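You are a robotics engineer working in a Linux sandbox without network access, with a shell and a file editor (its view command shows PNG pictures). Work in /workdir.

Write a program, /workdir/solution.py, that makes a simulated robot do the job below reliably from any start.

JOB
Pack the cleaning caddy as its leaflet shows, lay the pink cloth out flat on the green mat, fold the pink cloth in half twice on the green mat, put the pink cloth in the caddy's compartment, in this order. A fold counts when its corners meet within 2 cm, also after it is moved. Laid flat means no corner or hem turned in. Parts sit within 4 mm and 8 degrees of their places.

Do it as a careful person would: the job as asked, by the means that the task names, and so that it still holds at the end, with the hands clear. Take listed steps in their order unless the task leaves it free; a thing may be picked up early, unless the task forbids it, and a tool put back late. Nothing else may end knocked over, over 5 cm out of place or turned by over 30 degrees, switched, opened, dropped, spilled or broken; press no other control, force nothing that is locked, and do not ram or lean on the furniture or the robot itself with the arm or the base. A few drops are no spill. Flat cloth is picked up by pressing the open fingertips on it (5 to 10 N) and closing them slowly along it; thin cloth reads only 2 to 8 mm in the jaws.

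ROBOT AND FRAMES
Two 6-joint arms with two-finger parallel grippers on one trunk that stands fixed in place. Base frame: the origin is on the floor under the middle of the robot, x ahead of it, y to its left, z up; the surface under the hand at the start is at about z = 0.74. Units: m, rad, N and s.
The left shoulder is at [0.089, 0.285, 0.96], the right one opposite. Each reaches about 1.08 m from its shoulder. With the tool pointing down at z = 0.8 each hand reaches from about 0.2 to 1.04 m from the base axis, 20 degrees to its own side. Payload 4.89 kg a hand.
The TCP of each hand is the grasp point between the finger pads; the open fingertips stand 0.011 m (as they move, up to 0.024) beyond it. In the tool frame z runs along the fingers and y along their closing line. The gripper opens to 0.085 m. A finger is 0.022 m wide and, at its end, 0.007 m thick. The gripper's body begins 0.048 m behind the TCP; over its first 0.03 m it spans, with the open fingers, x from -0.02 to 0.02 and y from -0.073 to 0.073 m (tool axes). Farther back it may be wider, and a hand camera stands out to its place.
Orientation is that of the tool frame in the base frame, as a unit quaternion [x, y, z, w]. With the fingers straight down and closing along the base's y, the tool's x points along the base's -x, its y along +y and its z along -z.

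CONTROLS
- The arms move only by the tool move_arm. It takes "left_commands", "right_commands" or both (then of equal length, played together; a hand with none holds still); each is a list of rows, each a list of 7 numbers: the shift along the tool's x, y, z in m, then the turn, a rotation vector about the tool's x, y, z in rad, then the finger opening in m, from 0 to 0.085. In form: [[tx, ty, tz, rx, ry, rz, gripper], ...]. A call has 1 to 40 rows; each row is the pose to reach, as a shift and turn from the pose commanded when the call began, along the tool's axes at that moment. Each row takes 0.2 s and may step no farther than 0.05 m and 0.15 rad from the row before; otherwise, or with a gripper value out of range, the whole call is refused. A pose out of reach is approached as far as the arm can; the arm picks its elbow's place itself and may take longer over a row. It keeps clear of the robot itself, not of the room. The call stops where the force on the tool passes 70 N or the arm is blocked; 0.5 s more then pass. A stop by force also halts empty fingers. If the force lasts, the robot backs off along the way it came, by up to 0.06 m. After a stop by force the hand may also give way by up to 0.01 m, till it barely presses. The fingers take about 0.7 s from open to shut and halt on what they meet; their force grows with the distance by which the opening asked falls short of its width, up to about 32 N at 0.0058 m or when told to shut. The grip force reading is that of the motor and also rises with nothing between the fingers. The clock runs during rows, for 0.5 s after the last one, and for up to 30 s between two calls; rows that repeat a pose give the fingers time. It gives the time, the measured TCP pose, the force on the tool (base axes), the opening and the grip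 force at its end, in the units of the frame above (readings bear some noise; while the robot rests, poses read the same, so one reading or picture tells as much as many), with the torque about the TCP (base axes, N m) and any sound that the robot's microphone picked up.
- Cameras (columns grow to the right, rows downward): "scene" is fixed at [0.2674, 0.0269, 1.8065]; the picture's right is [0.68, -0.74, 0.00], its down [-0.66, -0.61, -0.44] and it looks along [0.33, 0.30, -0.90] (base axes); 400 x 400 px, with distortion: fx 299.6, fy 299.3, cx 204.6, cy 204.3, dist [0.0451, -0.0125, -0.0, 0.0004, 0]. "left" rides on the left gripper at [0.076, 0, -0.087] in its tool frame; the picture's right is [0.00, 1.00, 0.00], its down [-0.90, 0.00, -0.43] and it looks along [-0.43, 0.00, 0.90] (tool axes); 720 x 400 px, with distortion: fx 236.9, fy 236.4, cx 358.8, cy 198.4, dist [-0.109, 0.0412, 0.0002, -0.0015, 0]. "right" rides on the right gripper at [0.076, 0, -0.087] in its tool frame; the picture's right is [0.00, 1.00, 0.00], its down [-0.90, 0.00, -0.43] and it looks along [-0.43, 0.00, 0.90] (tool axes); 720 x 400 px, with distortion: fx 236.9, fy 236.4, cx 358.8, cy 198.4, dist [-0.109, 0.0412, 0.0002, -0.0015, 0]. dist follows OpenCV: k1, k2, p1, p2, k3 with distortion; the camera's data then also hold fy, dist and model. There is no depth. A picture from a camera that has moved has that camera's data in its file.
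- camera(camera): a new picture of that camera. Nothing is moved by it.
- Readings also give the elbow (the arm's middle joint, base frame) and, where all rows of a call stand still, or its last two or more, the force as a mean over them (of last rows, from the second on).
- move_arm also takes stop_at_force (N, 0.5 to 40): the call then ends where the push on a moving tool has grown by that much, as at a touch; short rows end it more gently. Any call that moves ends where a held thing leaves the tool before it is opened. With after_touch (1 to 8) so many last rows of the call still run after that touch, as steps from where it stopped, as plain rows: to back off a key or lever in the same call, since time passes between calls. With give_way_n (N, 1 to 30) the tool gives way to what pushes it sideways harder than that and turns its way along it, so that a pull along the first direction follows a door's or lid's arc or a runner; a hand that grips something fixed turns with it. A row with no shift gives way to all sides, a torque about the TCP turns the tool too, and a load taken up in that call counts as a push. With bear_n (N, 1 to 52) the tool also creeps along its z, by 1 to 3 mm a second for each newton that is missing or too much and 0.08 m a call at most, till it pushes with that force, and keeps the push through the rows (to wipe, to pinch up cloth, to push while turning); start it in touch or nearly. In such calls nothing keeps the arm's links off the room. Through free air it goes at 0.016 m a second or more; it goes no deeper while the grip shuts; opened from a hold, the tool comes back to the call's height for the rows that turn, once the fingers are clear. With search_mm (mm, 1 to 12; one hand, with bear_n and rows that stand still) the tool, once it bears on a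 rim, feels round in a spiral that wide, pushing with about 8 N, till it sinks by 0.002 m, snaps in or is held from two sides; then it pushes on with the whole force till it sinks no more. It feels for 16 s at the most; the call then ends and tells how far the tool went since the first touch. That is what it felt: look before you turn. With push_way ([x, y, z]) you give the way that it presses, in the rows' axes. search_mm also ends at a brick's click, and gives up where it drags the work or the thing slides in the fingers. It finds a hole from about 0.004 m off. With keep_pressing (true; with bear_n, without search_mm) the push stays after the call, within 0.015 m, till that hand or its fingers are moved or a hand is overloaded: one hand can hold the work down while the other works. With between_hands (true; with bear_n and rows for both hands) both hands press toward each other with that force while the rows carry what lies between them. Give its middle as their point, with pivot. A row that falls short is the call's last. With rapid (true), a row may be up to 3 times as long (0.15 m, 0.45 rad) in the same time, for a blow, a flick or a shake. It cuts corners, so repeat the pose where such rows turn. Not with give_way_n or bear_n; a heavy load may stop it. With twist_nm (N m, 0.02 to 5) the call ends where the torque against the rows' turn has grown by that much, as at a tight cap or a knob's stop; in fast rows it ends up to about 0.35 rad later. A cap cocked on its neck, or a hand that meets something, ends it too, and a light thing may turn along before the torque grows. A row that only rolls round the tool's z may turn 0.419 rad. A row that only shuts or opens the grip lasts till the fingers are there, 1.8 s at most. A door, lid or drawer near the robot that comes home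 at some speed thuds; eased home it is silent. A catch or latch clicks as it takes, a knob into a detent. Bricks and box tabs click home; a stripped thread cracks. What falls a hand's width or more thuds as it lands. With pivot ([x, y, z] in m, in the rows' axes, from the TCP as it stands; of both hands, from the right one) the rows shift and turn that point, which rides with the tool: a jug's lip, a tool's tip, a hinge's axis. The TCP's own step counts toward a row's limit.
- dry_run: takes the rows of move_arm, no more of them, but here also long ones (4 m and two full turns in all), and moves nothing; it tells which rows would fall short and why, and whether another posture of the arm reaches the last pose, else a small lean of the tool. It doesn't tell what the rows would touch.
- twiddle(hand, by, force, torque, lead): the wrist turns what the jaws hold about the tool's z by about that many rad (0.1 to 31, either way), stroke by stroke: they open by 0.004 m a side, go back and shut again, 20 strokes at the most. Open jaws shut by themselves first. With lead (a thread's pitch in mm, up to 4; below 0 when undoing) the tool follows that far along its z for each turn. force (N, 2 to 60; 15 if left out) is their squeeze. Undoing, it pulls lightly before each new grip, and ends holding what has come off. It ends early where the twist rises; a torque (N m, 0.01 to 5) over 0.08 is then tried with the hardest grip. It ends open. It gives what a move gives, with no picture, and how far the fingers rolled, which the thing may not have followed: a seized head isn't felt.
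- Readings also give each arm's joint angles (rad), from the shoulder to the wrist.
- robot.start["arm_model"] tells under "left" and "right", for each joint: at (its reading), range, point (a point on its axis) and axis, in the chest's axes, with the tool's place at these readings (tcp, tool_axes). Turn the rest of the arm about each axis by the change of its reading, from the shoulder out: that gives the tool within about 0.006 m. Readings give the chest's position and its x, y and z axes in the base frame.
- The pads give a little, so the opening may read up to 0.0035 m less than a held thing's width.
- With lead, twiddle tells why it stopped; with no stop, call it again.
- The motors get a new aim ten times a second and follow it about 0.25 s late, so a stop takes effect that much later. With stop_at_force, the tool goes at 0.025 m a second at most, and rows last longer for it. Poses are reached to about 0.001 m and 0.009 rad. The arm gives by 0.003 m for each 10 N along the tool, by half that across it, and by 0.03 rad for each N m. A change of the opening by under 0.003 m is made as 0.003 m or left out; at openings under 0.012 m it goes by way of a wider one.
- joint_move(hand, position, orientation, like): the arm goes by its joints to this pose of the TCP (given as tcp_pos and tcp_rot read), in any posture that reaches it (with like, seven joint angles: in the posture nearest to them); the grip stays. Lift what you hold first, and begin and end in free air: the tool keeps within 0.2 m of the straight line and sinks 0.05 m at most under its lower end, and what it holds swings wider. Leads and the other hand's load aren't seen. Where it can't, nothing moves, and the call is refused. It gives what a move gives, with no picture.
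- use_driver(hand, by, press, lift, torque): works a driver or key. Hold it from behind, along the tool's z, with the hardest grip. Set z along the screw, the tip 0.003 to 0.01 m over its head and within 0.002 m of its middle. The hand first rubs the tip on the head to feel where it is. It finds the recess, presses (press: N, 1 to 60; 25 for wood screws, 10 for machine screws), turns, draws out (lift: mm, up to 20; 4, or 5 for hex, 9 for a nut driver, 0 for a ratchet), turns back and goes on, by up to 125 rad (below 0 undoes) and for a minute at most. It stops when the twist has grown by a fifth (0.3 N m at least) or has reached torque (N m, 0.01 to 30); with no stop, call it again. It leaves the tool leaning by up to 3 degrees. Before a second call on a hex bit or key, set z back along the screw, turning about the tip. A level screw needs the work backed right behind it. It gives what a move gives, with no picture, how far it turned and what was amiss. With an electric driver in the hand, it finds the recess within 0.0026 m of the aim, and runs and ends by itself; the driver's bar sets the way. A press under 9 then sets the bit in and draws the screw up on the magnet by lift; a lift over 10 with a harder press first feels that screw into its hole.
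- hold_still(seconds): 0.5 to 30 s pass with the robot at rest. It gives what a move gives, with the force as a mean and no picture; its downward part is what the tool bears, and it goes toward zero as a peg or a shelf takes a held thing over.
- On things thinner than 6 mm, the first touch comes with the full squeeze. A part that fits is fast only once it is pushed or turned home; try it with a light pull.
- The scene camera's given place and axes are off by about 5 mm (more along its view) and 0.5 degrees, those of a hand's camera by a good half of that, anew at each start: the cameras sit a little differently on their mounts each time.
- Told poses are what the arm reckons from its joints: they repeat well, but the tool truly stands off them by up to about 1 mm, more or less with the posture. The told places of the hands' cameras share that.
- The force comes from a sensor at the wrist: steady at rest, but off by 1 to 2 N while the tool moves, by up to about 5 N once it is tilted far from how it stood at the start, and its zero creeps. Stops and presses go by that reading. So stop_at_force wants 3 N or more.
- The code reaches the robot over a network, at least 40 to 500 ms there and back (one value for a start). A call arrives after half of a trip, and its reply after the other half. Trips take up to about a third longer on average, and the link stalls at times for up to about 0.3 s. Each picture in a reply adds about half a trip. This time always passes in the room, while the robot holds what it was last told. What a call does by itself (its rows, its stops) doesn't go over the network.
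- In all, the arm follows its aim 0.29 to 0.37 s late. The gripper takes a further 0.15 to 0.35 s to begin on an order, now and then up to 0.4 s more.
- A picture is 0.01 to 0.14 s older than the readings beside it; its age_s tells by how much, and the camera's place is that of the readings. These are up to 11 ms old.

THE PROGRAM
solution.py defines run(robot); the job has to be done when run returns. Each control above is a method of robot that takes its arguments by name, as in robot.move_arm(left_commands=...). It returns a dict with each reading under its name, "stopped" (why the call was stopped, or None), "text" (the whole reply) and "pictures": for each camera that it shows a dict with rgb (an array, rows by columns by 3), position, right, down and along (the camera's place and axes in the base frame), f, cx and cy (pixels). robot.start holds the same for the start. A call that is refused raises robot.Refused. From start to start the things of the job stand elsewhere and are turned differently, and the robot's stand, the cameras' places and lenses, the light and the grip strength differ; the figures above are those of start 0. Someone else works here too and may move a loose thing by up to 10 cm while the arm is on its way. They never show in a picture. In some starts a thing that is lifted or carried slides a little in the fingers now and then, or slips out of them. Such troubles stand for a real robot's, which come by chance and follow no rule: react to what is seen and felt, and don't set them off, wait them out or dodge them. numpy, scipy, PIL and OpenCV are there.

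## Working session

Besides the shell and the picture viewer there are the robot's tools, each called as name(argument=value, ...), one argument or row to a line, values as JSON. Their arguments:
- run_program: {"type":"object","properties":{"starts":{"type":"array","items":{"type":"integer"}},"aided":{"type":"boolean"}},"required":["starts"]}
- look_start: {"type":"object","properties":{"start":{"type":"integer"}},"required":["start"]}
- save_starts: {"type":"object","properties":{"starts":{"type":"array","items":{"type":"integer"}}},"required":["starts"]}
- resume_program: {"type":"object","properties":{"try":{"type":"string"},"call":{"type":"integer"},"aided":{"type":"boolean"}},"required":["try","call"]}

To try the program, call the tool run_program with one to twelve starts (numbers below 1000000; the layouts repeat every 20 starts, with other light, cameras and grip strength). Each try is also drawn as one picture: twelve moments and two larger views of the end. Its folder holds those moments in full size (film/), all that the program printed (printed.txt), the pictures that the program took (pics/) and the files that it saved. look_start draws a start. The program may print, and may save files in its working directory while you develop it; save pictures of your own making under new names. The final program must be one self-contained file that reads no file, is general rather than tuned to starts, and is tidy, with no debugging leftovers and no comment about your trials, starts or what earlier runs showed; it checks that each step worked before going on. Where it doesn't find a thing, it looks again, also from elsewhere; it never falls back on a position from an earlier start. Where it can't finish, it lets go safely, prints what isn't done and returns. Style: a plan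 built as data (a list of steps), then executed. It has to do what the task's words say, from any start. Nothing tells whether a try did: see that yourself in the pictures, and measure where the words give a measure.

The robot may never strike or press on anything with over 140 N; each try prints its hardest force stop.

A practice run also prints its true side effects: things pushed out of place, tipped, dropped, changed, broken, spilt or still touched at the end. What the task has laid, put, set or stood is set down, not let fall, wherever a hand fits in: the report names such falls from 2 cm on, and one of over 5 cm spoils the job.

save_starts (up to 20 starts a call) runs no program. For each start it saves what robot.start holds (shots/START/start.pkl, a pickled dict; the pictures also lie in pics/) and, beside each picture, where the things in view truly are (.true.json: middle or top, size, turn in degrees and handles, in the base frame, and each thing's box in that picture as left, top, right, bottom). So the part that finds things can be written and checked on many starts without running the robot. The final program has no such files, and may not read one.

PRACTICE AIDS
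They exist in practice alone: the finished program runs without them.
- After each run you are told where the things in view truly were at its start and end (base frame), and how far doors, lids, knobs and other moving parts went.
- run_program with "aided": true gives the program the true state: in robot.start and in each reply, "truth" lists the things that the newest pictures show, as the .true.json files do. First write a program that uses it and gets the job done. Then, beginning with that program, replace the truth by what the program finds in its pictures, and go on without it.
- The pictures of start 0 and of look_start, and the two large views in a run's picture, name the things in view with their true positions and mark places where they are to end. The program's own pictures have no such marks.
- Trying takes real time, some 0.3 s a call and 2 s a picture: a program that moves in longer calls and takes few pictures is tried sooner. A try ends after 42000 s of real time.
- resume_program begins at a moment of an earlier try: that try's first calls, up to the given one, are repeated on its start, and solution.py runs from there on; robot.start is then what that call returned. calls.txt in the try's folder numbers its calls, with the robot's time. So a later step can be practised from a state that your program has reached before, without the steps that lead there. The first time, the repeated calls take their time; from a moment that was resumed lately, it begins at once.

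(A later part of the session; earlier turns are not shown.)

```bash
cd /workdir/dev; cat f_bench.py g_pack.py
```

```text
# ---------------------------------------------------------------- knowing the bench

PARKED = {'left': (0.42, 0.32, 1.1), 'right': (0.45, -0.3, 1.05)}

# Lookouts: the TCP's shift from the mat's front left corner, its height, yaw and pitch.
LOOKOUTS = (((0.1, -0.28), 1.1, 0.0, 0.1), ((0.12, -0.48), 1.08, 0.0, 0.0), ((0.2, -0.3), 1.06, -1.3, -0.4),
            ((0.15, -0.45), 1.06, 1.2, 0.0), ((0.05, -0.18), 1.04, -0.4, -0.1))

# Close views of the caddy from all sides, by which the camera is calibrated: the same, from the caddy's middle.
CLOSE_VIEWS = (((0.0, 0.0), 0.9, 0.0, 0.0), ((-0.02, 0.02), 0.9, -1.57, -0.6), ((-0.08, 0.0), 0.92, -2.5, -0.2),
               ((-0.04, -0.02), 0.92, 1.2, 0.1))

# Close views of an item that may have fallen: the same, from its place.
PEEKS = (((0.02, 0.0), 0.9, 0.0, 0.0), ((0.0, -0.11), 0.9, 0.0, 0.0), ((-0.08, 0.0), 0.9, 0.0, 0.25), ((0.0, 0.11), 0.9, 0.0, 0.0),
         ((0.0, -0.02), 0.88, -1.57, -0.65), ((-0.03, -0.08), 0.92, 1.2, 0.1), ((-0.07, -0.05), 0.88, -2.1, -0.6),
         ((0.03, -0.17), 0.9, 0.0, 0.0), ((-0.12, -0.1), 0.94, 0.5, 0.3), ((-0.08, -0.17), 0.9, 0.0, 0.25))


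class Bench:
    """What the robot has seen of the bench."""

    def __init__(self, rig):
        self.rig = rig
        self.mount = Rot.identity(), np.zeros(3)
        self.mat_rgb = self.corner = self.room = self.zone = self.view = self.cloth = self.spots = None
        self.packed, self.tried, self.let_go_at, self.folds = set(), set(), {}, 0

    @property
    def caddy(self):
        return self.room.things['caddy']

    def look(self):
        rig = self.rig
        data = rig.robot.camera(camera='left')['pictures']['left']
        view = View(data, rig.position('left'), rig.turn('left'), rig.width('left'), self.mat_rgb)
        remount(view, *self.mount)
        self.mat_rgb = view.mat_rgb
        return view

    def views(self, origin, lookouts, load=None):
        """Yields a view from each of the lookouts that the left hand can get to."""
        for shift, z, yaw, pitch in lookouts:
            position, turn, opening = at(origin + shift, z), down(yaw, pitch), OPEN if load is None else self.rig.grip['left']
            if room_for(self.rig, self.room, 'left', position, turn, opening, load).min() < -0.002:
                continue
            try:
                travel(self.rig, self.room, 'left', position, turn, opening, load)
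            except NoWay:
                continue
            yield self.look()

    def within_reach(self, xy):
        return self.corner[0] - 0.05 < xy[0] < self.room.boards_x + 0.04 and self.corner[1] - 0.82 < xy[1] < self.corner[1] + 0.04

    def note_items(self, view, but=None):
        """Notes the loose items that this view shows and returns their names."""
        seen = {item.name: spot_item(view, item, self.within_reach) for item in ITEMS if item.name not in self.packed | {but}}
        seen = {name: shape for name, shape in seen.items() if shape is not None}
        self.room.things.update(seen)
        return set(seen)

    def hidden(self, view, name):
        """Whether another item stands between the camera and this one."""
        shape = self.room.things[name]
        sight = np.linspace(view.position, shape.middle, 40)
        return any(self.room.things[item.name].distance(sight).min() < 0.006
                   for item in ITEMS if item.name != name and item.name in self.room.things)

    def note_caddy(self, view, anywhere=False):
        """Notes the caddy's place if this view shows it: near where it was or, in a wide view, anywhere."""
        rough = spot_caddy(view) if anywhere else self.caddy
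        caddy = rough and fit_caddy([view], rough)
        if caddy:
            self.room.things['caddy'] = caddy
            self.room.things.update({item.name: self.seat_of(item) for item in ITEMS if item.name in self.packed})
        return bool(caddy)

    def seat_of(self, item):
        return shape_of(item, at(self.caddy.place(item.well), Caddy.FLOOR_Z))

    def find_caddy(self, load=None):
        if not any(self.note_caddy(view, anywhere=True) for view in self.views(self.corner, LOOKOUTS, load)):
            raise Trouble('the caddy is not to be seen')

    def find_items(self, names):
        missing = set(names)
        for view in self.views(self.corner, LOOKOUTS if missing else ()):
            missing -= self.note_items(view)
            if not missing:
                break
        return missing

    def find_fallen(self, item):
        """Notes the pose of an item that may have fallen over, or into the caddy."""
        self.room.things.pop(item.name, None)
        for view in itertools.chain(self.views(self.corner, LOOKOUTS), self.views(self.caddy.middle, CLOSE_VIEWS)):
            self.note_items(view, but=item.name)
            for near in [xy for _, xy in patches_of(view, item) if self.within_reach(xy)][:2]:
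                shape = spot_fallen(list(itertools.islice(self.views(near, PEEKS), 3)), item, near)
                note_fallen(self, item, shape)
                if shape:
                    self.room.things[item.name] = shape
                    return
        raise Trouble('the %s is not to be seen' % item.name)


def survey(bench):
    """Finds the mat, the caddy and the items, and calibrates the camera on the caddy."""
    rig = bench.rig
    for shift, pitch in (((0, 0, 0), 0.25), ((-0.04, -0.1, 0.06), 0.15), ((0.06, 0.0, 0.08), 0.05)):
        rig.follow({'left': [(np.add(PARKED['left'], shift), down(0, pitch), OPEN)], 'right': [(PARKED['right'], down(), OPEN)]})
        view = bench.look()
        bounds = mat_bounds(view)
        if bounds:
            break
    else:
        raise Trouble('the mat is not to be seen')
    bench.corner = np.array(bounds[:2])
    bench.room = Room(bounds[1] + 0.021, bounds[2] - 0.03)
    bench.note_items(view)
    bench.find_caddy()
    bench.room.boards_x = max(bench.room.boards_x, bench.caddy.middle[0] + Caddy.HALF[0] + 0.01)
    bench.find_items(item.name for item in ITEMS if item.name not in bench.room.things)
    fitted = fit_caddy(list(bench.views(bench.caddy.middle, CLOSE_VIEWS)), bench.caddy, calibrate=True)
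    if not fitted:
        raise Trouble('the caddy is not where it was seen')
    bench.room.things['caddy'], bench.mount = fitted


# ---------------------------------------------------------------- packing

Grasp = namedtuple('Grasp', 'position turn goal end_turn opening rise')
YAWS = np.radians(np.arange(-150, 151, 10))


def holds(item, shape, grip, pitch, depth):
    """The hand's poses (yaws, positions, turns) at the item: pitched against its axis, the fingertips `depth` past it."""
    slant, way = np.arccos(shape.axis[2]), angle_of(shape.axis)
    yaws = YAWS if abs(shape.axis[2]) > 0.98 else wrap(way + np.array([0, np.pi]))
    turns = Rot.from_rotvec(slant * np.cross(UP, at(heading(way), 0))) * Rot.concatenate([down(yaw, pitch) for yaw in yaws])
    return yaws, shape.foot + shape.axis * grip - turns.apply(UP) * (tip_reach(2 * item.radius) - depth), turns


def choose_grasp(bench, item, goal, needed):
    """The grip that leaves the most room, at least the `needed`, both where the item is and at its goal; or None."""
    shape, opening = bench.room.things[item.name], 2 * item.radius + 0.014
    slants = np.arccos([shape.axis[2], goal.axis[2]])
    if slants[1] > 0.9:
        grips, pitches = item.height * np.array([0.5, 0.35, 0.65]), np.outer([1.57, 1.25, 1.9, 0.9, 2.2, 2.4], [1, -1]).ravel()
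    elif slants[0] > 0.9:
        grips, pitches = np.subtract(item.grips, 0.02), (0.7, 0.8, 0.95, 0.55, -0.8, -0.95, -1.1)
    else:
        grips, pitches = np.subtract(item.grips, 0.02), (0, -0.2, -0.35, -0.5, -0.65, -0.8, 0.2, 0.35, 0.5)
    best = (-np.inf, None)
    for grip, pitch in itertools.product(grips, pitches):
        leans = np.abs(slants - abs(pitch))
        if leans.max() > 1.12:
            continue
        depth = min([0.02] + [(item.radius - 0.002 - 0.011 * np.sin(lean)) / np.cos(lean) for lean in leans[slants > 0.9]])
        ends = [holds(item, place, grip + depth * (slants[1] < 0.9), pitch, depth) for place in (shape, goal)]
        gaps = [np.min([room_for(bench.rig, bench.room, 'left', positions + z * UP, turns, width, skip=[item.name])
                        for z in (0, 0.14)], axis=0).clip(max=0.012) for (_, positions, turns), width in zip(ends, (opening, opening - 0.006))]
        (yaws, positions, turns), (end_yaws, _, end_turns) = ends
        score = (np.minimum(gaps[0][:, None], gaps[1]) + 0.3 * (gaps[0][:, None] + gaps[1]) - 0.0006 * np.abs(yaws[:, None] - end_yaws)
                 - 0.0001 * np.abs(end_yaws) - 0.003 * leans[1])
        score[(gaps[0][:, None] < needed) | (gaps[1] < (-0.01 if slants[1] < 0.9 else -0.002))] = -np.inf
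        (i, j), rise = np.unravel_index(np.argmax(score), score.shape), (item.height - grip + 0.05 - depth) * UP
        if score[i, j] > best[0]:
            best = score[i, j], Grasp(positions[i], turns[int(i)], goal, end_turns[int(j)], opening, rise)
        if best[0] > 0.0185:
            break
    return best[1]


def reach_round(bench, item, grasp):
    """Lowers the open fingers round the item. Tells whether they got there and it is seen between them."""
    rig = bench.rig
    rig.go('left', grasp.position + grasp.rise - 0.015 * UP, grasp.turn)
    if not rig.go('left', grasp.position, grasp.turn, step=0.005, stop_at_force=8):
        view = bench.look()
        log('   between', round(agreement(view, item, bench.room.things[item.name]), 2))
        if bench.hidden(view, item.name) or agreement(view, item, bench.room.things[item.name]) > 0.5:
            return True
    rig.go('left', grasp.position + grasp.rise, grasp.turn, step=0.025)
    return False


def approach(bench, item):
    """Brings the open fingers round the standing item, following it if it has been moved, and returns the grasp."""
    things = bench.room.things
    for _ in range(3):
        if item.name not in things and bench.find_items([item.name]):
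            break
        grasp, planned = choose_grasp(bench, item, bench.seat_of(item), -0.01), things[item.name].foot
        if grasp is None:
            break
        travel(bench.rig, bench.room, 'left', grasp.position + grasp.rise, grasp.turn, grasp.opening)
        if item.name not in bench.note_items(bench.look()):
            del things[item.name]
            continue
        shift = things[item.name].foot - planned
        grasp = grasp._replace(position=grasp.position + shift)
        if np.linalg.norm(shift) < 0.007 and reach_round(bench, item, grasp):
            return grasp
    raise Trouble('could not get the fingers round the %s' % item.name)


class Held:
    """An item in the left hand."""

    def __init__(self, rig, item, shape):
        self.rig, self.item, self.width = rig, item, rig.width('left')
        to_tool = rig.turn('left').inv()
        self.foot = to_tool.apply(shape.foot - rig.position('left')) * [1, 0, 1]
        heights = np.linspace(0.6 * item.radius, item.height - item.radius, 4)
        self.balls = self.foot + heights[:, None] * to_tool.apply(shape.axis), np.full(4, item.radius)

    def foot_z(self):
        return (self.rig.position('left') + self.rig.turn('left').apply(self.foot))[2]

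    def tcp_for(self, xy, z, turn):
        return at(xy, z) - turn.apply(self.foot)

    def check(self):
        if abs(self.rig.width('left') - self.width) > 0.0035:
            raise Trouble('the %s has slipped from the fingers' % self.item.name)


def push_into_well(bench, held, turn):
    """Lowers the item into its well, feeling for it where it meets the rim. Tells whether it went home."""
    rig, aim = bench.rig, bench.caddy.place(held.item.well)
    for attempt in range(4):
        rig.go('left', held.tcp_for(aim, Caddy.RIM_Z + 0.008, turn), turn, step=0.02)
        free = rig.force('left')
        if attempt == 3:
            rig.fingers(['left'], [rig.grip['left']] * 3, bear_n=12, search_mm=9, push_way=turn.inv().apply(-UP).tolist())
        else:
            rig.go('left', held.tcp_for(aim, Caddy.FLOOR_Z - 0.003, turn), turn, step=0.004, stop_at_force=8)
        if held.foot_z() > Caddy.FLOOR_Z + 0.003:
            rig.go('left', rig.position('left') - 0.003 * UP, rest=2)
            if (rig.force('left') - free)[2] < 3:
                rig.go('left', rig.position('left') - (held.foot_z() - Caddy.FLOOR_Z + 0.003) * UP, step=0.004, stop_at_force=10)
        held.check()
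        if held.foot_z() < Caddy.FLOOR_Z + 0.01:
            return True
        aim = aim + 0.0015 * unit((rig.force('left') - free)[:2])
    return False


def take(bench, item, grasp):
    """Grips the item that is between the fingers and lifts it."""
    rig, stood = bench.rig, bench.room.things.pop(item.name)
    rig.fingers(['left'], [2 * item.radius - 0.007])
    if abs(rig.width('left') - 2 * item.radius + 0.002) > (0.005 if stood.axis[2] > 0.9 else 0.0065):
        rig.fingers(['left'], [grasp.opening])
        rig.go('left', grasp.position + grasp.rise, step=0.025)
        raise Trouble('the fingers have missed the %s' % item.name)
    held = Held(rig, item, stood)
    rig.go('left', grasp.position + 0.05 * UP, step=0.025)
    note_lifted(bench, item, held, grasp)
    held.check()
    return held


def put_in_well(bench, item, grasp):
    """Takes the item that is between the fingers, carries it to its well and pushes it home."""
    rig, room, held = bench.rig, bench.room, take(bench, item, grasp)

    def hover(z):
        position = held.tcp_for(bench.caddy.place(item.well), z, grasp.end_turn)
        travel(rig, room, 'left', position, grasp.end_turn, load=held.balls)
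        held.check()

    hover(MAT_Z + 0.14)
    if not bench.note_caddy(bench.look()):
        if not any(bench.note_caddy(view) for view in bench.views(bench.caddy.middle, [((-0.03, 0.0), 1.0, 0.0, 0.0)], held.balls)):
            bench.find_caddy(held.balls)
        hover(MAT_Z + 0.14)
    seated = push_into_well(bench, held, grasp.end_turn)
    if not seated:
        rig.go('left', rig.position('left') + 0.05 * UP, step=0.025)
        travel(rig, room, 'left', grasp.position + 0.03 * UP, grasp.turn, load=held.balls)
        rig.go('left', grasp.position - 0.004 * UP, step=0.004, stop_at_force=4)
    rig.fingers(['left'], [grasp.opening - 0.006])
    rig.go('left', rig.position('left') + grasp.rise, step=0.025)
    if not seated:
        raise Trouble('the %s does not go into its well' % item.name)
    seat = bench.seat_of(item)
    fit, shape = refit(bench.look(), item, seat, 0.002)
    log('   seated check', item.name, round(fit, 2), ((shape.foot - seat.foot) * 1000).round(1))
    if fit < 0.4 or np.linalg.norm(shape.foot - seat.foot) > 0.012:
        raise Trouble('the %s is not seen in its well' % item.name)


def resting_places(bench, item):
    """The item lying in the middle of the empty compartment, the handiest way round first."""
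    middle = at(bench.caddy.place(Caddy.COMPARTMENT), Caddy.FLOOR_Z + item.radius)
    return [shape_of(item, middle - axis * item.height / 2, axis) for axis in (at(heading(angle), 0) for angle in (-2.4, -0.8, 2.4))]


def lay_ready(bench, item, grasp):
    """Takes the item that is between the fingers and lays it down where it can be gripped for its well."""
    rig, held = bench.rig, take(bench, item, grasp)
    position = held.tcp_for(grasp.goal.foot, grasp.goal.foot[2], grasp.end_turn)
    travel(rig, bench.room, 'left', position + 0.05 * UP, grasp.end_turn, load=held.balls)
    held.check()
    rig.go('left', position - 0.004 * UP, step=0.005, stop_at_force=4)
    rig.fingers(['left'], [grasp.opening])
    rig.go('left', position + 0.08 * UP, step=0.025)


def rake(bench, item):
    """Rolls a lying item out from where the fingers cannot get round it."""
    rig, room, shape, plans = bench.rig, bench.room, bench.room.things[item.name], []
    across = unit(np.cross(UP, shape.axis))

    def freedom(way):
        path = shape.middle + np.linspace(0.01, 0.05, 5)[:, None] * way
        gaps = [thing.distance(path).min() for name, thing in room.things.items() if name != item.name]
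        return min(*gaps, path[:, 0].min() - bench.corner[0], 0.8 * item.radius) - 0.003 * way[1]

    way = max((across, -across), key=freedom)
    yaws = wrap(angle_of(shape.axis) + np.arange(4) * np.pi / 2)
    turns = Rot.concatenate([Rot.from_rotvec(lean * at(heading(angle), 0)) * down(yaw)
                             for lean, angle in ((0, 0), (0.4, 0), (0.4, -0.8), (0.7, 0), (0.7, -0.8)) for yaw in yaws])
    for behind, along in itertools.product(np.linspace(item.radius + 0.009, 0, 5), (0, -0.25, 0.25)):
        tip = shape.middle + along * item.height * shape.axis - behind * way + UP * np.sqrt(max(item.radius ** 2 - max(behind - 0.007, 0) ** 2, 0))
        positions = tip - turns.apply(UP) * tip_reach(0)
        gaps = np.min([room_for(rig, room, 'left', positions + shift, turns, 0.0, skip=[item.name])
                       for shift in (0.06 * UP, 0, 0.04 * way)], axis=0)
        scores = 10 * np.minimum(gaps + 0.003, 0) + behind - 0.01 * abs(along) - 0.0002 * np.arange(len(gaps))
        plans.append((scores.max(), positions[np.argmax(scores)], turns[int(np.argmax(scores))], behind))
    score, position, turn, behind = max(plans, key=lambda plan: plan[0])
    log('   RAKE', round(score, 3), round(behind, 4), way.round(2))
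    if score < -0.06:
        raise Trouble('no room to get at the %s' % item.name)
    travel(rig, room, 'left', position + 0.06 * UP, turn, 0.0)
    rig.go('left', position + 0.015 * UP, step=0.02)
    rig.go('left', position - 0.004 * UP, step=0.003, stop_at_force=3)
    rig.go('left', rig.position('left') + (0.018 + behind) * way, step=0.003, stop_at_force=10)
    rig.go('left', rig.position('left') + 0.07 * UP, step=0.025)


def retrieve(bench, item):
    """Packs an item that may have fallen anywhere, even into its well; it is first moved if it lies badly for that."""
    for _ in range(6):
        bench.find_caddy()
        bench.find_fallen(item)
        shape, seat = bench.room.things[item.name], bench.seat_of(item)
        if shape.axis[2] > 0.97 and np.linalg.norm(shape.foot - seat.foot) < 0.006:
            return
        needed = -0.01 if shape.axis[2] > 0.97 else -0.002
        grasp = next(filter(None, (choose_grasp(bench, item, goal, needed) for goal in [seat] + resting_places(bench, item))), None)
        log('   RETRIEVE', 'rake' if not grasp else 'direct' if grasp.goal is seat else 'relay')
        if grasp:
            travel(bench.rig, bench.room, 'left', grasp.position + grasp.rise, grasp.turn, grasp.opening)
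        if grasp and reach_round(bench, item, grasp):
            if grasp.goal is seat:
                return put_in_well(bench, item, grasp)
            lay_ready(bench, item, grasp)
        elif abs(shape.axis[2]) < 0.9:
            rake(bench, item)
    raise Trouble('the %s cannot be gripped for its well' % item.name)


def pack(bench, item):
    if item.name not in bench.tried:
        bench.tried.add(item.name)
        put_in_well(bench, item, approach(bench, item))
    else:
        retrieve(bench, item)
    bench.packed.add(item.name)
    bench.room.things[item.name] = bench.seat_of(item)
```

```bash
cd /workdir/dev; cat d_items.py; cat c_sight.py
```

```text
# ---------------------------------------------------------------- seeing the things to pack

Item = namedtuple('Item', 'name well paint grips bands')
Item.radius = property(lambda item: max(radius for _, radius, _ in item.bands))
Item.height = property(lambda item: item.bands[-1][0])
COLOURED, PLAIN = 1, 2

# As the leaflet shows them: the well's place in the caddy, the colour (hue, spread, least saturation),
# the heights to grip at and the shape (top, radius and look of each band, from the foot up).
ITEMS = (
    Item('alcohol bottle', (0.066, 0.130), (215, 20, 0.36), (0.058,),
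         ((0.008, 0.0165, PLAIN), (0.063, 0.017, COLOURED), (0.07, 0.0165, PLAIN), (0.083, 0.009, COLOURED),
          (0.098, 0.003, COLOURED))),
    Item('contact cleaner can', (0.066, 0.072), (2, 13, 0.36), (0.07, 0.085),
         ((0.079, 0.0185, COLOURED), (0.081, 0.019, PLAIN), (0.103, 0.0163, COLOURED))),
    Item('swab tube', (0.0, 0.130), (126, 12, 0.26), (0.065, 0.08),
         ((0.005, 0.014, PLAIN), (0.073, 0.0147, COLOURED), (0.079, 0.015, PLAIN), (0.089, 0.016, COLOURED))),
    Item('flux pen', (0.0, 0.072), (50, 13, 0.36), (0.075, 0.1),
         ((0.011, 0.0085, PLAIN), (0.091, 0.0085, COLOURED), (0.118, 0.006, PLAIN))),
    Item('grease pot', (-0.066, 0.130), (268, 22, 0.2), (0.055,),
         ((0.004, 0.0205, PLAIN), (0.033, 0.0205, COLOURED), (0.039, 0.0205, PLAIN), (0.049, 0.022, COLOURED))),
    Item('solder tube', (-0.066, 0.072), (26, 11, 0.36), (0.065, 0.08),
         ((0.005, 0.0105, PLAIN), (0.071, 0.011, COLOURED), (0.077, 0.011, PLAIN), (0.086, 0.0115, COLOURED))),
)


def shape_of(item, foot, axis=UP):
    return Cylinder(foot, axis, item.radius, item.height)


class Matcher:
    """Compares the outline that an item would have in some pose with a view."""

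    def __init__(self, view, item, around):
        self.view, self.item = view, item
        paint = view.paint(*item.paint)
        rims = np.concatenate(self.rims(around))
        size = np.array(paint.shape[::-1])
        margin = 0.35 * np.ptp(np.clip(rims, 0, size), axis=0).max() + 8
        self.low = np.clip(rims.min(0) - margin, 0, size - 2).astype(int)
        high = np.clip(rims.max(0) + margin, self.low + 2, size).astype(int)
        self.zoom = int(np.clip(360 / (high - self.low).max(), 1, 6))

        def crop(layer):
            return cv2.resize(layer[self.low[1]:high[1], self.low[0]:high[0]].astype(np.float32), None, fx=self.zoom, fy=self.zoom)

        mat = (1 - paint) * view.mat()
        other = 1 - paint - mat
        self.clear, self.paint = crop(view.clear), crop(paint * view.clear)
        self.worth = {COLOURED: crop((paint - mat - 0.25 * other) * view.clear),
                      PLAIN: crop((0.4 * other - mat - 0.4 * paint) * view.clear)}

    def rims(self, shape):
        """The pixels of the lower and upper rim of each band."""
        first = unit(np.cross(shape.axis, [0.6, 0.7, 0.3]))
        angles = np.linspace(0, 2 * np.pi, 24, endpoint=False)[:, None]
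        ring = np.cos(angles) * first + np.sin(angles) * np.cross(shape.axis, first)
        bottoms = (0,) + tuple(band[0] for band in self.item.bands)
        return self.view.project([np.concatenate([shape.foot + z * shape.axis + radius * ring for z in (bottom, top)])
                                  for bottom, (top, radius, _) in zip(bottoms, self.item.bands)])

    def looks(self, shape):
        """Which band's look each pixel would show, the nearer bands drawn over the farther."""
        drawn = np.zeros(self.clear.shape, np.uint8)
        eye = (self.view.position - shape.foot) @ shape.axis
        for (top, _, look), rim in sorted(zip(self.item.bands, self.rims(shape)), key=lambda pair: -abs(eye - pair[0][0])):
            corners = np.clip(((rim - self.low + 0.5) * self.zoom - 0.5) * 16, -1e6, 1e6).astype(np.int32)
            cv2.fillConvexPoly(drawn, cv2.convexHull(corners), look, cv2.LINE_8, 4)
        return drawn

    def score(self, shape):
        drawn = self.looks(shape)
        return float(sum(worth[drawn == look].sum() for look, worth in self.worth.items())) / self.zoom ** 2

    def agreement(self, shape):
        """How well the item's colour in the view and in the drawing overlap, from 0 to 1."""
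        drawn = self.looks(shape) == COLOURED
        return float(self.paint[drawn].sum() / (self.clear[drawn].sum() + self.paint[~drawn].sum() + 20 * self.zoom ** 2))


def best_pose(views, item, posed, count, step=0.008, finest=0.0003):
    """The shape posed(p) that fits the views best, after its score; p holds `count` lengths that begin at zero."""
    matchers = [Matcher(view, item, posed(np.zeros(count))) for view in views]

    def score(p):
        return sum(matcher.score(posed(p)) for matcher in matchers)

    moves = np.array([move for move in itertools.product((-1, 0, 1), repeat=count) if 0 < np.count_nonzero(move) < 3])
    best, top = np.zeros(count), score(np.zeros(count))
    for _ in range(40):
        scores = [score(best + step * move) for move in moves]
        if max(scores) > top:
            best, top = best + step * moves[np.argmax(scores)], max(scores)
        elif step > finest:
            step /= 2
        else:
            break
    return top, posed(best)


def agreement(view, item, shape):
    return Matcher(view, item, shape).agreement(shape)


def refit(view, item, shape, step=0.008):
    """How well the item fits the view when standing near this place, and where it stands then."""
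    _, fitted = best_pose([view], item, lambda p: shape_of(item, shape.foot + at(p, 0)), 2, step)
    return agreement(view, item, fitted), fitted


def patches_of(view, item):
    """The largest patches of the item's colour: each one's middle pixel, and where on the bench that is, roughly."""
    patches = cv2.morphologyEx((view.paint(*item.paint) * view.clear > 0.6).astype(np.uint8), cv2.MORPH_CLOSE, np.ones((5, 5)))
    _, _, stats, middles = cv2.connectedComponentsWithStats(cv2.morphologyEx(patches, cv2.MORPH_OPEN, np.ones((3, 3))))
    for index in 1 + np.argsort(-stats[1:, cv2.CC_STAT_AREA])[:4]:
        xy = view.on_level(middles[index], MAT_Z + item.height / 2)[0]
        scale = view.focal[0] / np.linalg.norm(at(xy, MAT_Z + item.height / 2) - view.position)
        if stats[index, cv2.CC_STAT_AREA] > (0.009 * scale) ** 2:
            yield middles[index], xy


def spot_item(view, item, on_bench):
    """The item's shape if this view shows it standing on the mat, else None."""
    best = (0.5, None)
    for _, xy in patches_of(view, item):
        if on_bench(xy) and best[0] <= 0.75:
            best = max(best, refit(view, item, shape_of(item, at(xy, MAT_Z))), key=lambda pair: pair[0])
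    return best[1]


def tumbled(item, middle, axis):
    """Shapes near this one, shifted by three lengths and tipped by two more if they are given."""
    first = unit(np.cross(axis, [0.6, 0.7, 0.3]))
    tips = np.array([first, np.cross(axis, first)]) * 2 / item.height

    def posed(p):
        tipped = unit(axis + p[3:] @ tips[:len(p) - 3])
        return shape_of(item, middle + p[:3] - tipped * item.height / 2, tipped)
    return posed


def spot_fallen(views, item, near):
    """The item's shape, however it rests, from close views of the place `near`; None if they do not show it."""
    sights = [(view, next((pixel for pixel, xy in patches_of(view, item) if np.linalg.norm(xy - near) < 0.09), None)) for view in views]
    views, rays = [view for view, pixel in sights if pixel is not None], [view.rays(pixel)[0] for view, pixel in sights if pixel is not None]
    if len(views) < 2:
        return None
    across = [np.eye(3) - np.outer(unit(ray), unit(ray)) for ray in rays]
    middle = np.linalg.solve(sum(across), sum(matrix @ view.position for matrix, view in zip(across, views)))
    axes = [UP] + [at(heading(angle), 0) for angle in np.arange(8) * np.pi / 8]
    _, shape = max((best_pose(views, item, tumbled(item, middle, axis), 3, finest=0.004) for axis in axes), key=lambda fit: fit[0])
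    _, shape = best_pose(views, item, tumbled(item, shape.middle, shape.axis), 5, finest=0.002)
    fits = [best_pose(views, item, tumbled(item, shape.middle + slide * shape.axis, end * shape.axis), 5, 0.002)
            for end in (1, -1) for slide in (-0.012, 0, 0.012)]
    log('   fits', [round(fit[0]) for fit in fits])
    _, shape = max(fits, key=lambda fit: fit[0])
    if shape.axis[2] > 0.97 or abs(shape.axis[2]) * item.height < 0.008:
        _, shape = best_pose(views, item, tumbled(item, shape.middle, UP if shape.axis[2] > 0.5 else unit(at(shape.axis, 0))), 3, 0.001)
    log('   agreements', [round(agreement(view, item, shape), 2) for view in views])
    return shape if max(agreement(view, item, shape) for view in views) > 0.55 else None


# ---------------------------------------------------------------- seeing the bench

MAT_RGB = np.array([0.375, 0.5, 0.43], np.float32)


class View(Picture):
    """A picture of the left hand's camera, with its colours set right by the mat and the gripper masked out."""

    def __init__(self, data, tcp, turn, opening, mat_rgb=None):
        super().__init__(data)
        raw = cv2.GaussianBlur(self.rgb.astype(np.float32), (0, 0), 0.6) + 1
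        red, blue = raw[..., 0] / raw[..., 1], raw[..., 2] / raw[..., 1]
        mat = (red > 0.55) & (red < 0.85) & (blue > red) & (blue < 1.0) & (raw[..., 1] > 45)
        self.mat_rgb = np.median(raw[mat], axis=0) if mat.mean() > 0.06 or mat_rgb is None else mat_rgb
        self.colour = (raw * MAT_RGB / self.mat_rgb).astype(np.float32)
        self.hue, self.saturation, self.light = np.moveaxis(cv2.cvtColor(self.colour, cv2.COLOR_RGB2HSV), -1, 0)
        self.clear = self.past_gripper(tcp, turn, opening)

    def past_gripper(self, tcp, turn, opening):
        """1 where the view is not blocked by the gripper."""
        rows, columns = self.rgb.shape[:2]
        pixels = np.stack(np.meshgrid(np.arange(1.5, columns, 4), np.arange(1.5, rows, 4)), -1)
        rays = self.rays(pixels)
        rays /= np.linalg.norm(rays, axis=1, keepdims=True)
        own, radii = hand_balls(opening)
        centres = tcp + turn.apply(own) - self.position
        ahead = (own[:, 2] > -0.08)
        along = rays @ centres[ahead].T
        blocked = ((centres[ahead] ** 2).sum(1) - along ** 2 < (radii[ahead] + 0.003) ** 2).any(1)
        return cv2.resize(1 - blocked.reshape(pixels.shape[:2]).astype(np.float32), (columns, rows))

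    def paint(self, hue, spread, least):
        """How much each pixel shows a colour of this hue and at least this saturation, from 0 to 1."""
        off = np.abs((self.hue - hue + 180) % 360 - 180)
        return (np.clip(0.5 + (spread - off) / (0.6 * spread), 0, 1) * np.clip(0.5 + (self.saturation - least) / (0.5 * least), 0, 1)
                * np.clip(self.light / 0.03 - 1.5, 0, 1)).astype(np.float32)

    def mat(self):
        return self.paint(146, 28, 0.13) * (self.saturation < 0.42) * (self.light > 0.24)


def mat_bounds(view):
    """The mat's front and left edge and the foot of the leaflet behind the caddy, or None."""
    grid = Grid((0.7, 0.15), np.array([0.5, 0.75]), 0.002)
    mat = view.sample(view.mat() * view.clear, grid.points(MAT_Z)) > 0.5
    x, y = grid.xy[:, 0, 0], grid.xy[0, :, 1]
    along, across = x[mat.sum(1) * grid.cell > 0.25], y[mat.sum(0) * grid.cell > 0.1]
    if not len(along) or not len(across):
        return None
    behind = x[mat[:, np.abs(y - across.max() + 0.27) < 0.17].sum(1) * grid.cell > 0.12]
    return (along.min(), across.max(), behind.max()) if len(behind) else None


def spot_caddy(view):
    """The caddy's rough place: where a grey slab of its size has mat all around it."""
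    grid = Grid((0.7, 0.4), 0.48, 0.004)
    points = grid.points(MAT_Z + 0.02)
    seen = view.sample(view.clear, points)
    mat = view.sample(view.mat(), points) * seen
    grey = view.sample(((view.light < 0.62) & (view.saturation < 0.3)).astype(np.float32), points) * seen * (1 - mat)
    stamp = Grid((0, 0), 0.24, grid.cell)
    best = (0.0, None)
    for yaw in np.radians(np.arange(-40, 41, 2.5)):
        outside = (np.abs(Caddy((0, 0), yaw).own(stamp.xy)) - Caddy.HALF).max(-1)
        inner, outer = [(band / band.sum()).astype(np.float32) for band in (outside < -0.002, (outside > 0.004) & (outside < 0.022))]
        score = (cv2.filter2D(grey - mat, -1, inner, borderType=cv2.BORDER_CONSTANT)
                 + cv2.filter2D(mat - 0.5 * grey, -1, outer, borderType=cv2.BORDER_CONSTANT))
        if score.max() > best[0]:
            best = (score.max(), Caddy(grid.xy[np.unravel_index(np.argmax(score), score.shape)], yaw))
    return best[1] if best[0] > 1.0 else None


def caddy_edges(view, caddy, reach):
    """Where the caddy's sides border on the mat: rows of pixel column and row, height, axis and side."""
    green = np.ascontiguousarray(view.colour[..., 1] - view.colour[..., 0])
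    mat, offsets, found = view.mat() * view.clear, np.arange(-reach - 0.004, reach + 0.004, 0.00025), []
    for axis, side in [(a, s) for a in (0, 1) for s in (-1, 1)]:
        z = MAT_Z if side * caddy.own(view.position)[axis] > Caddy.HALF[axis] else Caddy.RIM_Z
        along = np.arange(0.012 - Caddy.HALF[1 - axis], Caddy.HALF[1 - axis] - 0.011, 0.006)
        own = np.zeros((len(along), len(offsets), 2))
        own[..., axis], own[..., 1 - axis] = side * (Caddy.HALF[axis] + offsets), along[:, None]
        points = np.dstack([caddy.place(own), np.full(own.shape[:2], z)])
        profile = ndimage.gaussian_filter1d(view.sample(green, points), 1, axis=0)
        rise = ndimage.gaussian_filter1d(profile, 3, axis=1, order=1)
        rows, peak = np.arange(len(along)), 16 + np.argmax(rise[:, 16:-16], axis=1)
        on_mat, grey = view.sample(mat, points), view.sample(view.clear * (view.light < 0.62), points)
        good = ((on_mat[rows, peak + 10] > 0.6) & (on_mat[rows, peak - 12] < 0.4) & (grey[rows, peak - 12] > 0.9)
                & (np.abs(profile[rows, peak - 12]) < 0.05) & (peak > 16) & (peak < len(offsets) - 17))
        found += [(*pixel, z, axis, side) for pixel in view.project(points[rows, peak])[good]]
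    return np.array(found).reshape(-1, 5)


def edge_misses(view, caddy, edges, mount=np.zeros(6)):
    """By how many pixels, roughly, the edges lie off the caddy's sides, if the camera sits off by `mount`."""
    turn = view.axes @ Rot.from_rotvec(mount[:3]).as_matrix() @ view.axes.T
    origin, rays = view.position + view.axes @ mount[3:], view.rays(edges[:, :2]) @ turn.T
    depth = (edges[:, 2] - origin[2]) / rays[:, 2]
    own = caddy.own(origin + rays * depth[:, None])
    axis = edges[:, 3].astype(int)
    return (edges[:, 4] * own[np.arange(len(own)), axis] - Caddy.HALF[axis]) * view.focal[0] / depth


def fit_caddy(views, caddy, calibrate=False):
    """The caddy's exact place from these views, or None if they do not show it near its assumed place.

    With `calibrate` the camera's seat on the gripper is fitted too; it is returned, and the views are corrected by it.
    """
    mount = Rot.identity(), np.zeros(3)
    for reach in (0.016, 0.005, 0.003):
        edges = [(view, caddy_edges(view, caddy, reach)) for view in views]
        edges = [(view, rows) for view, rows in edges if len(rows)]
        if not edges:
            return None

        def misses(p):
            seat = p[3:] if calibrate else np.zeros(6)
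            moved = Caddy(caddy.middle + p[:2], caddy.yaw + p[2])
            return np.concatenate([edge_misses(view, moved, rows, seat) for view, rows in edges]
                                  + [p[:3] * [30, 30, 5], seat * np.repeat([100, 200], 3)])

        fit = least_squares(misses, np.zeros(9 if calibrate else 3), loss='cauchy', f_scale=150 * reach, x_scale=1e-3)
        caddy = Caddy(caddy.middle + fit.x[:2], caddy.yaw + fit.x[2])
        if calibrate:
            step = Rot.from_rotvec(fit.x[3:6]), fit.x[6:]
            mount = mount[0] * step[0], mount[1] + mount[0].apply(step[1])
            for view in views:
                remount(view, *step)
    axes = np.concatenate([rows[:, 3] for _, rows in edges])
    agreeing = np.abs(fit.fun[:len(axes)]) < 1.0
    if min((agreeing & (axes == 0)).sum(), (agreeing & (axes == 1)).sum()) < 10:
        return None
    return (caddy, mount) if calibrate else caddy
```

```bash
cd /workdir; ls; ls dev; wc -l dev/*.py | tail -60; cat dev/mk.sh
```

```text
__pycache__
dev
my
pics
runs
shots
solution.py
start0
a_core.py
b_room.py
base.py
brief.sh
c_sight.py
camlib.py
d_items.py
e1.py
e2.py
e3.py
e4.py
e5.py
e_common.py
ed.py
f2.sh
f_bench.py
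films.py
g_pack.py
h_outline.py
i_cloth.py
i_cloth_v1.py
i_cloth_v2.py
j_fold.py
k_plan.py
landings.py
mk.sh
mont.py
notes.py
off.py
r1.py
r10.py
r11.py
r12.py
r2.py
r2b.py
r4.py
r5.py
r6.py
r7.py
r8.py
r9.py
short.sh
snaps.py
t1.py
t10.py
t11.py
t12.py
t13.py
t14.py
t15.py
t16.py
t17.py
t18.py
t19.py
t2.py
t20.py
t21.py
t22.py
t23.py
t24.py
t25.py
t26.py
t27.py
t28.py
t29.py
t3.py
t30.py
t31.py
t32.py
t33.py
t4.py
t5.py
t6.py
t7.py
t8.py
t9.py
truth.py
v3
v4
v5
v6
v7
v8
v9
w.sh
z_debug.py
zoom.py
    87 dev/h_outline.py
   536 dev/i_cloth.py
   292 dev/i_cloth_v1.py
   321 dev/i_cloth_v2.py
   119 dev/j_fold.py
    57 dev/k_plan.py
    23 dev/landings.py
    14 dev/mont.py
     9 dev/notes.py
     8 dev/off.py
    12 dev/r1.py
    12 dev/r10.py
    17 dev/r11.py
     8 dev/r12.py
    15 dev/r2.py
     9 dev/r2b.py
    10 dev/r4.py
     7 dev/r5.py
    23 dev/r6.py
     8 dev/r7.py
    19 dev/r8.py
     7 dev/r9.py
     9 dev/snaps.py
    11 dev/t1.py
    40 dev/t10.py
    28 dev/t11.py
    22 dev/t12.py
    13 dev/t13.py
    12 dev/t14.py
    29 dev/t15.py
    20 dev/t16.py
    15 dev/t17.py
    38 dev/t18.py
    14 dev/t19.py
    15 dev/t2.py
    22 dev/t20.py
    18 dev/t21.py
    17 dev/t22.py
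    24 dev/t23.py
    18 dev/t24.py
    21 dev/t25.py
    13 dev/t26.py
    31 dev/t27.py
    11 dev/t28.py
    10 dev/t29.py
    17 dev/t3.py
    46 dev/t30.py
    17 dev/t31.py
    12 dev/t32.py
    13 dev/t33.py
    17 dev/t4.py
    25 dev/t5.py
    12 dev/t6.py
    17 dev/t7.py
    38 dev/t8.py
    29 dev/t9.py
     7 dev/truth.py
   113 dev/z_debug.py
    18 dev/zoom.py
  3933 total
#!/bin/bash
cd /workdir/dev; cat a_core.py b_room.py c_sight.py d_items.py f_bench.py g_pack.py "$@" > ../solution.py; python3 -m pyflakes ../solution.py 2>/dev/null || python3 -m py_compile ../solution.py
```

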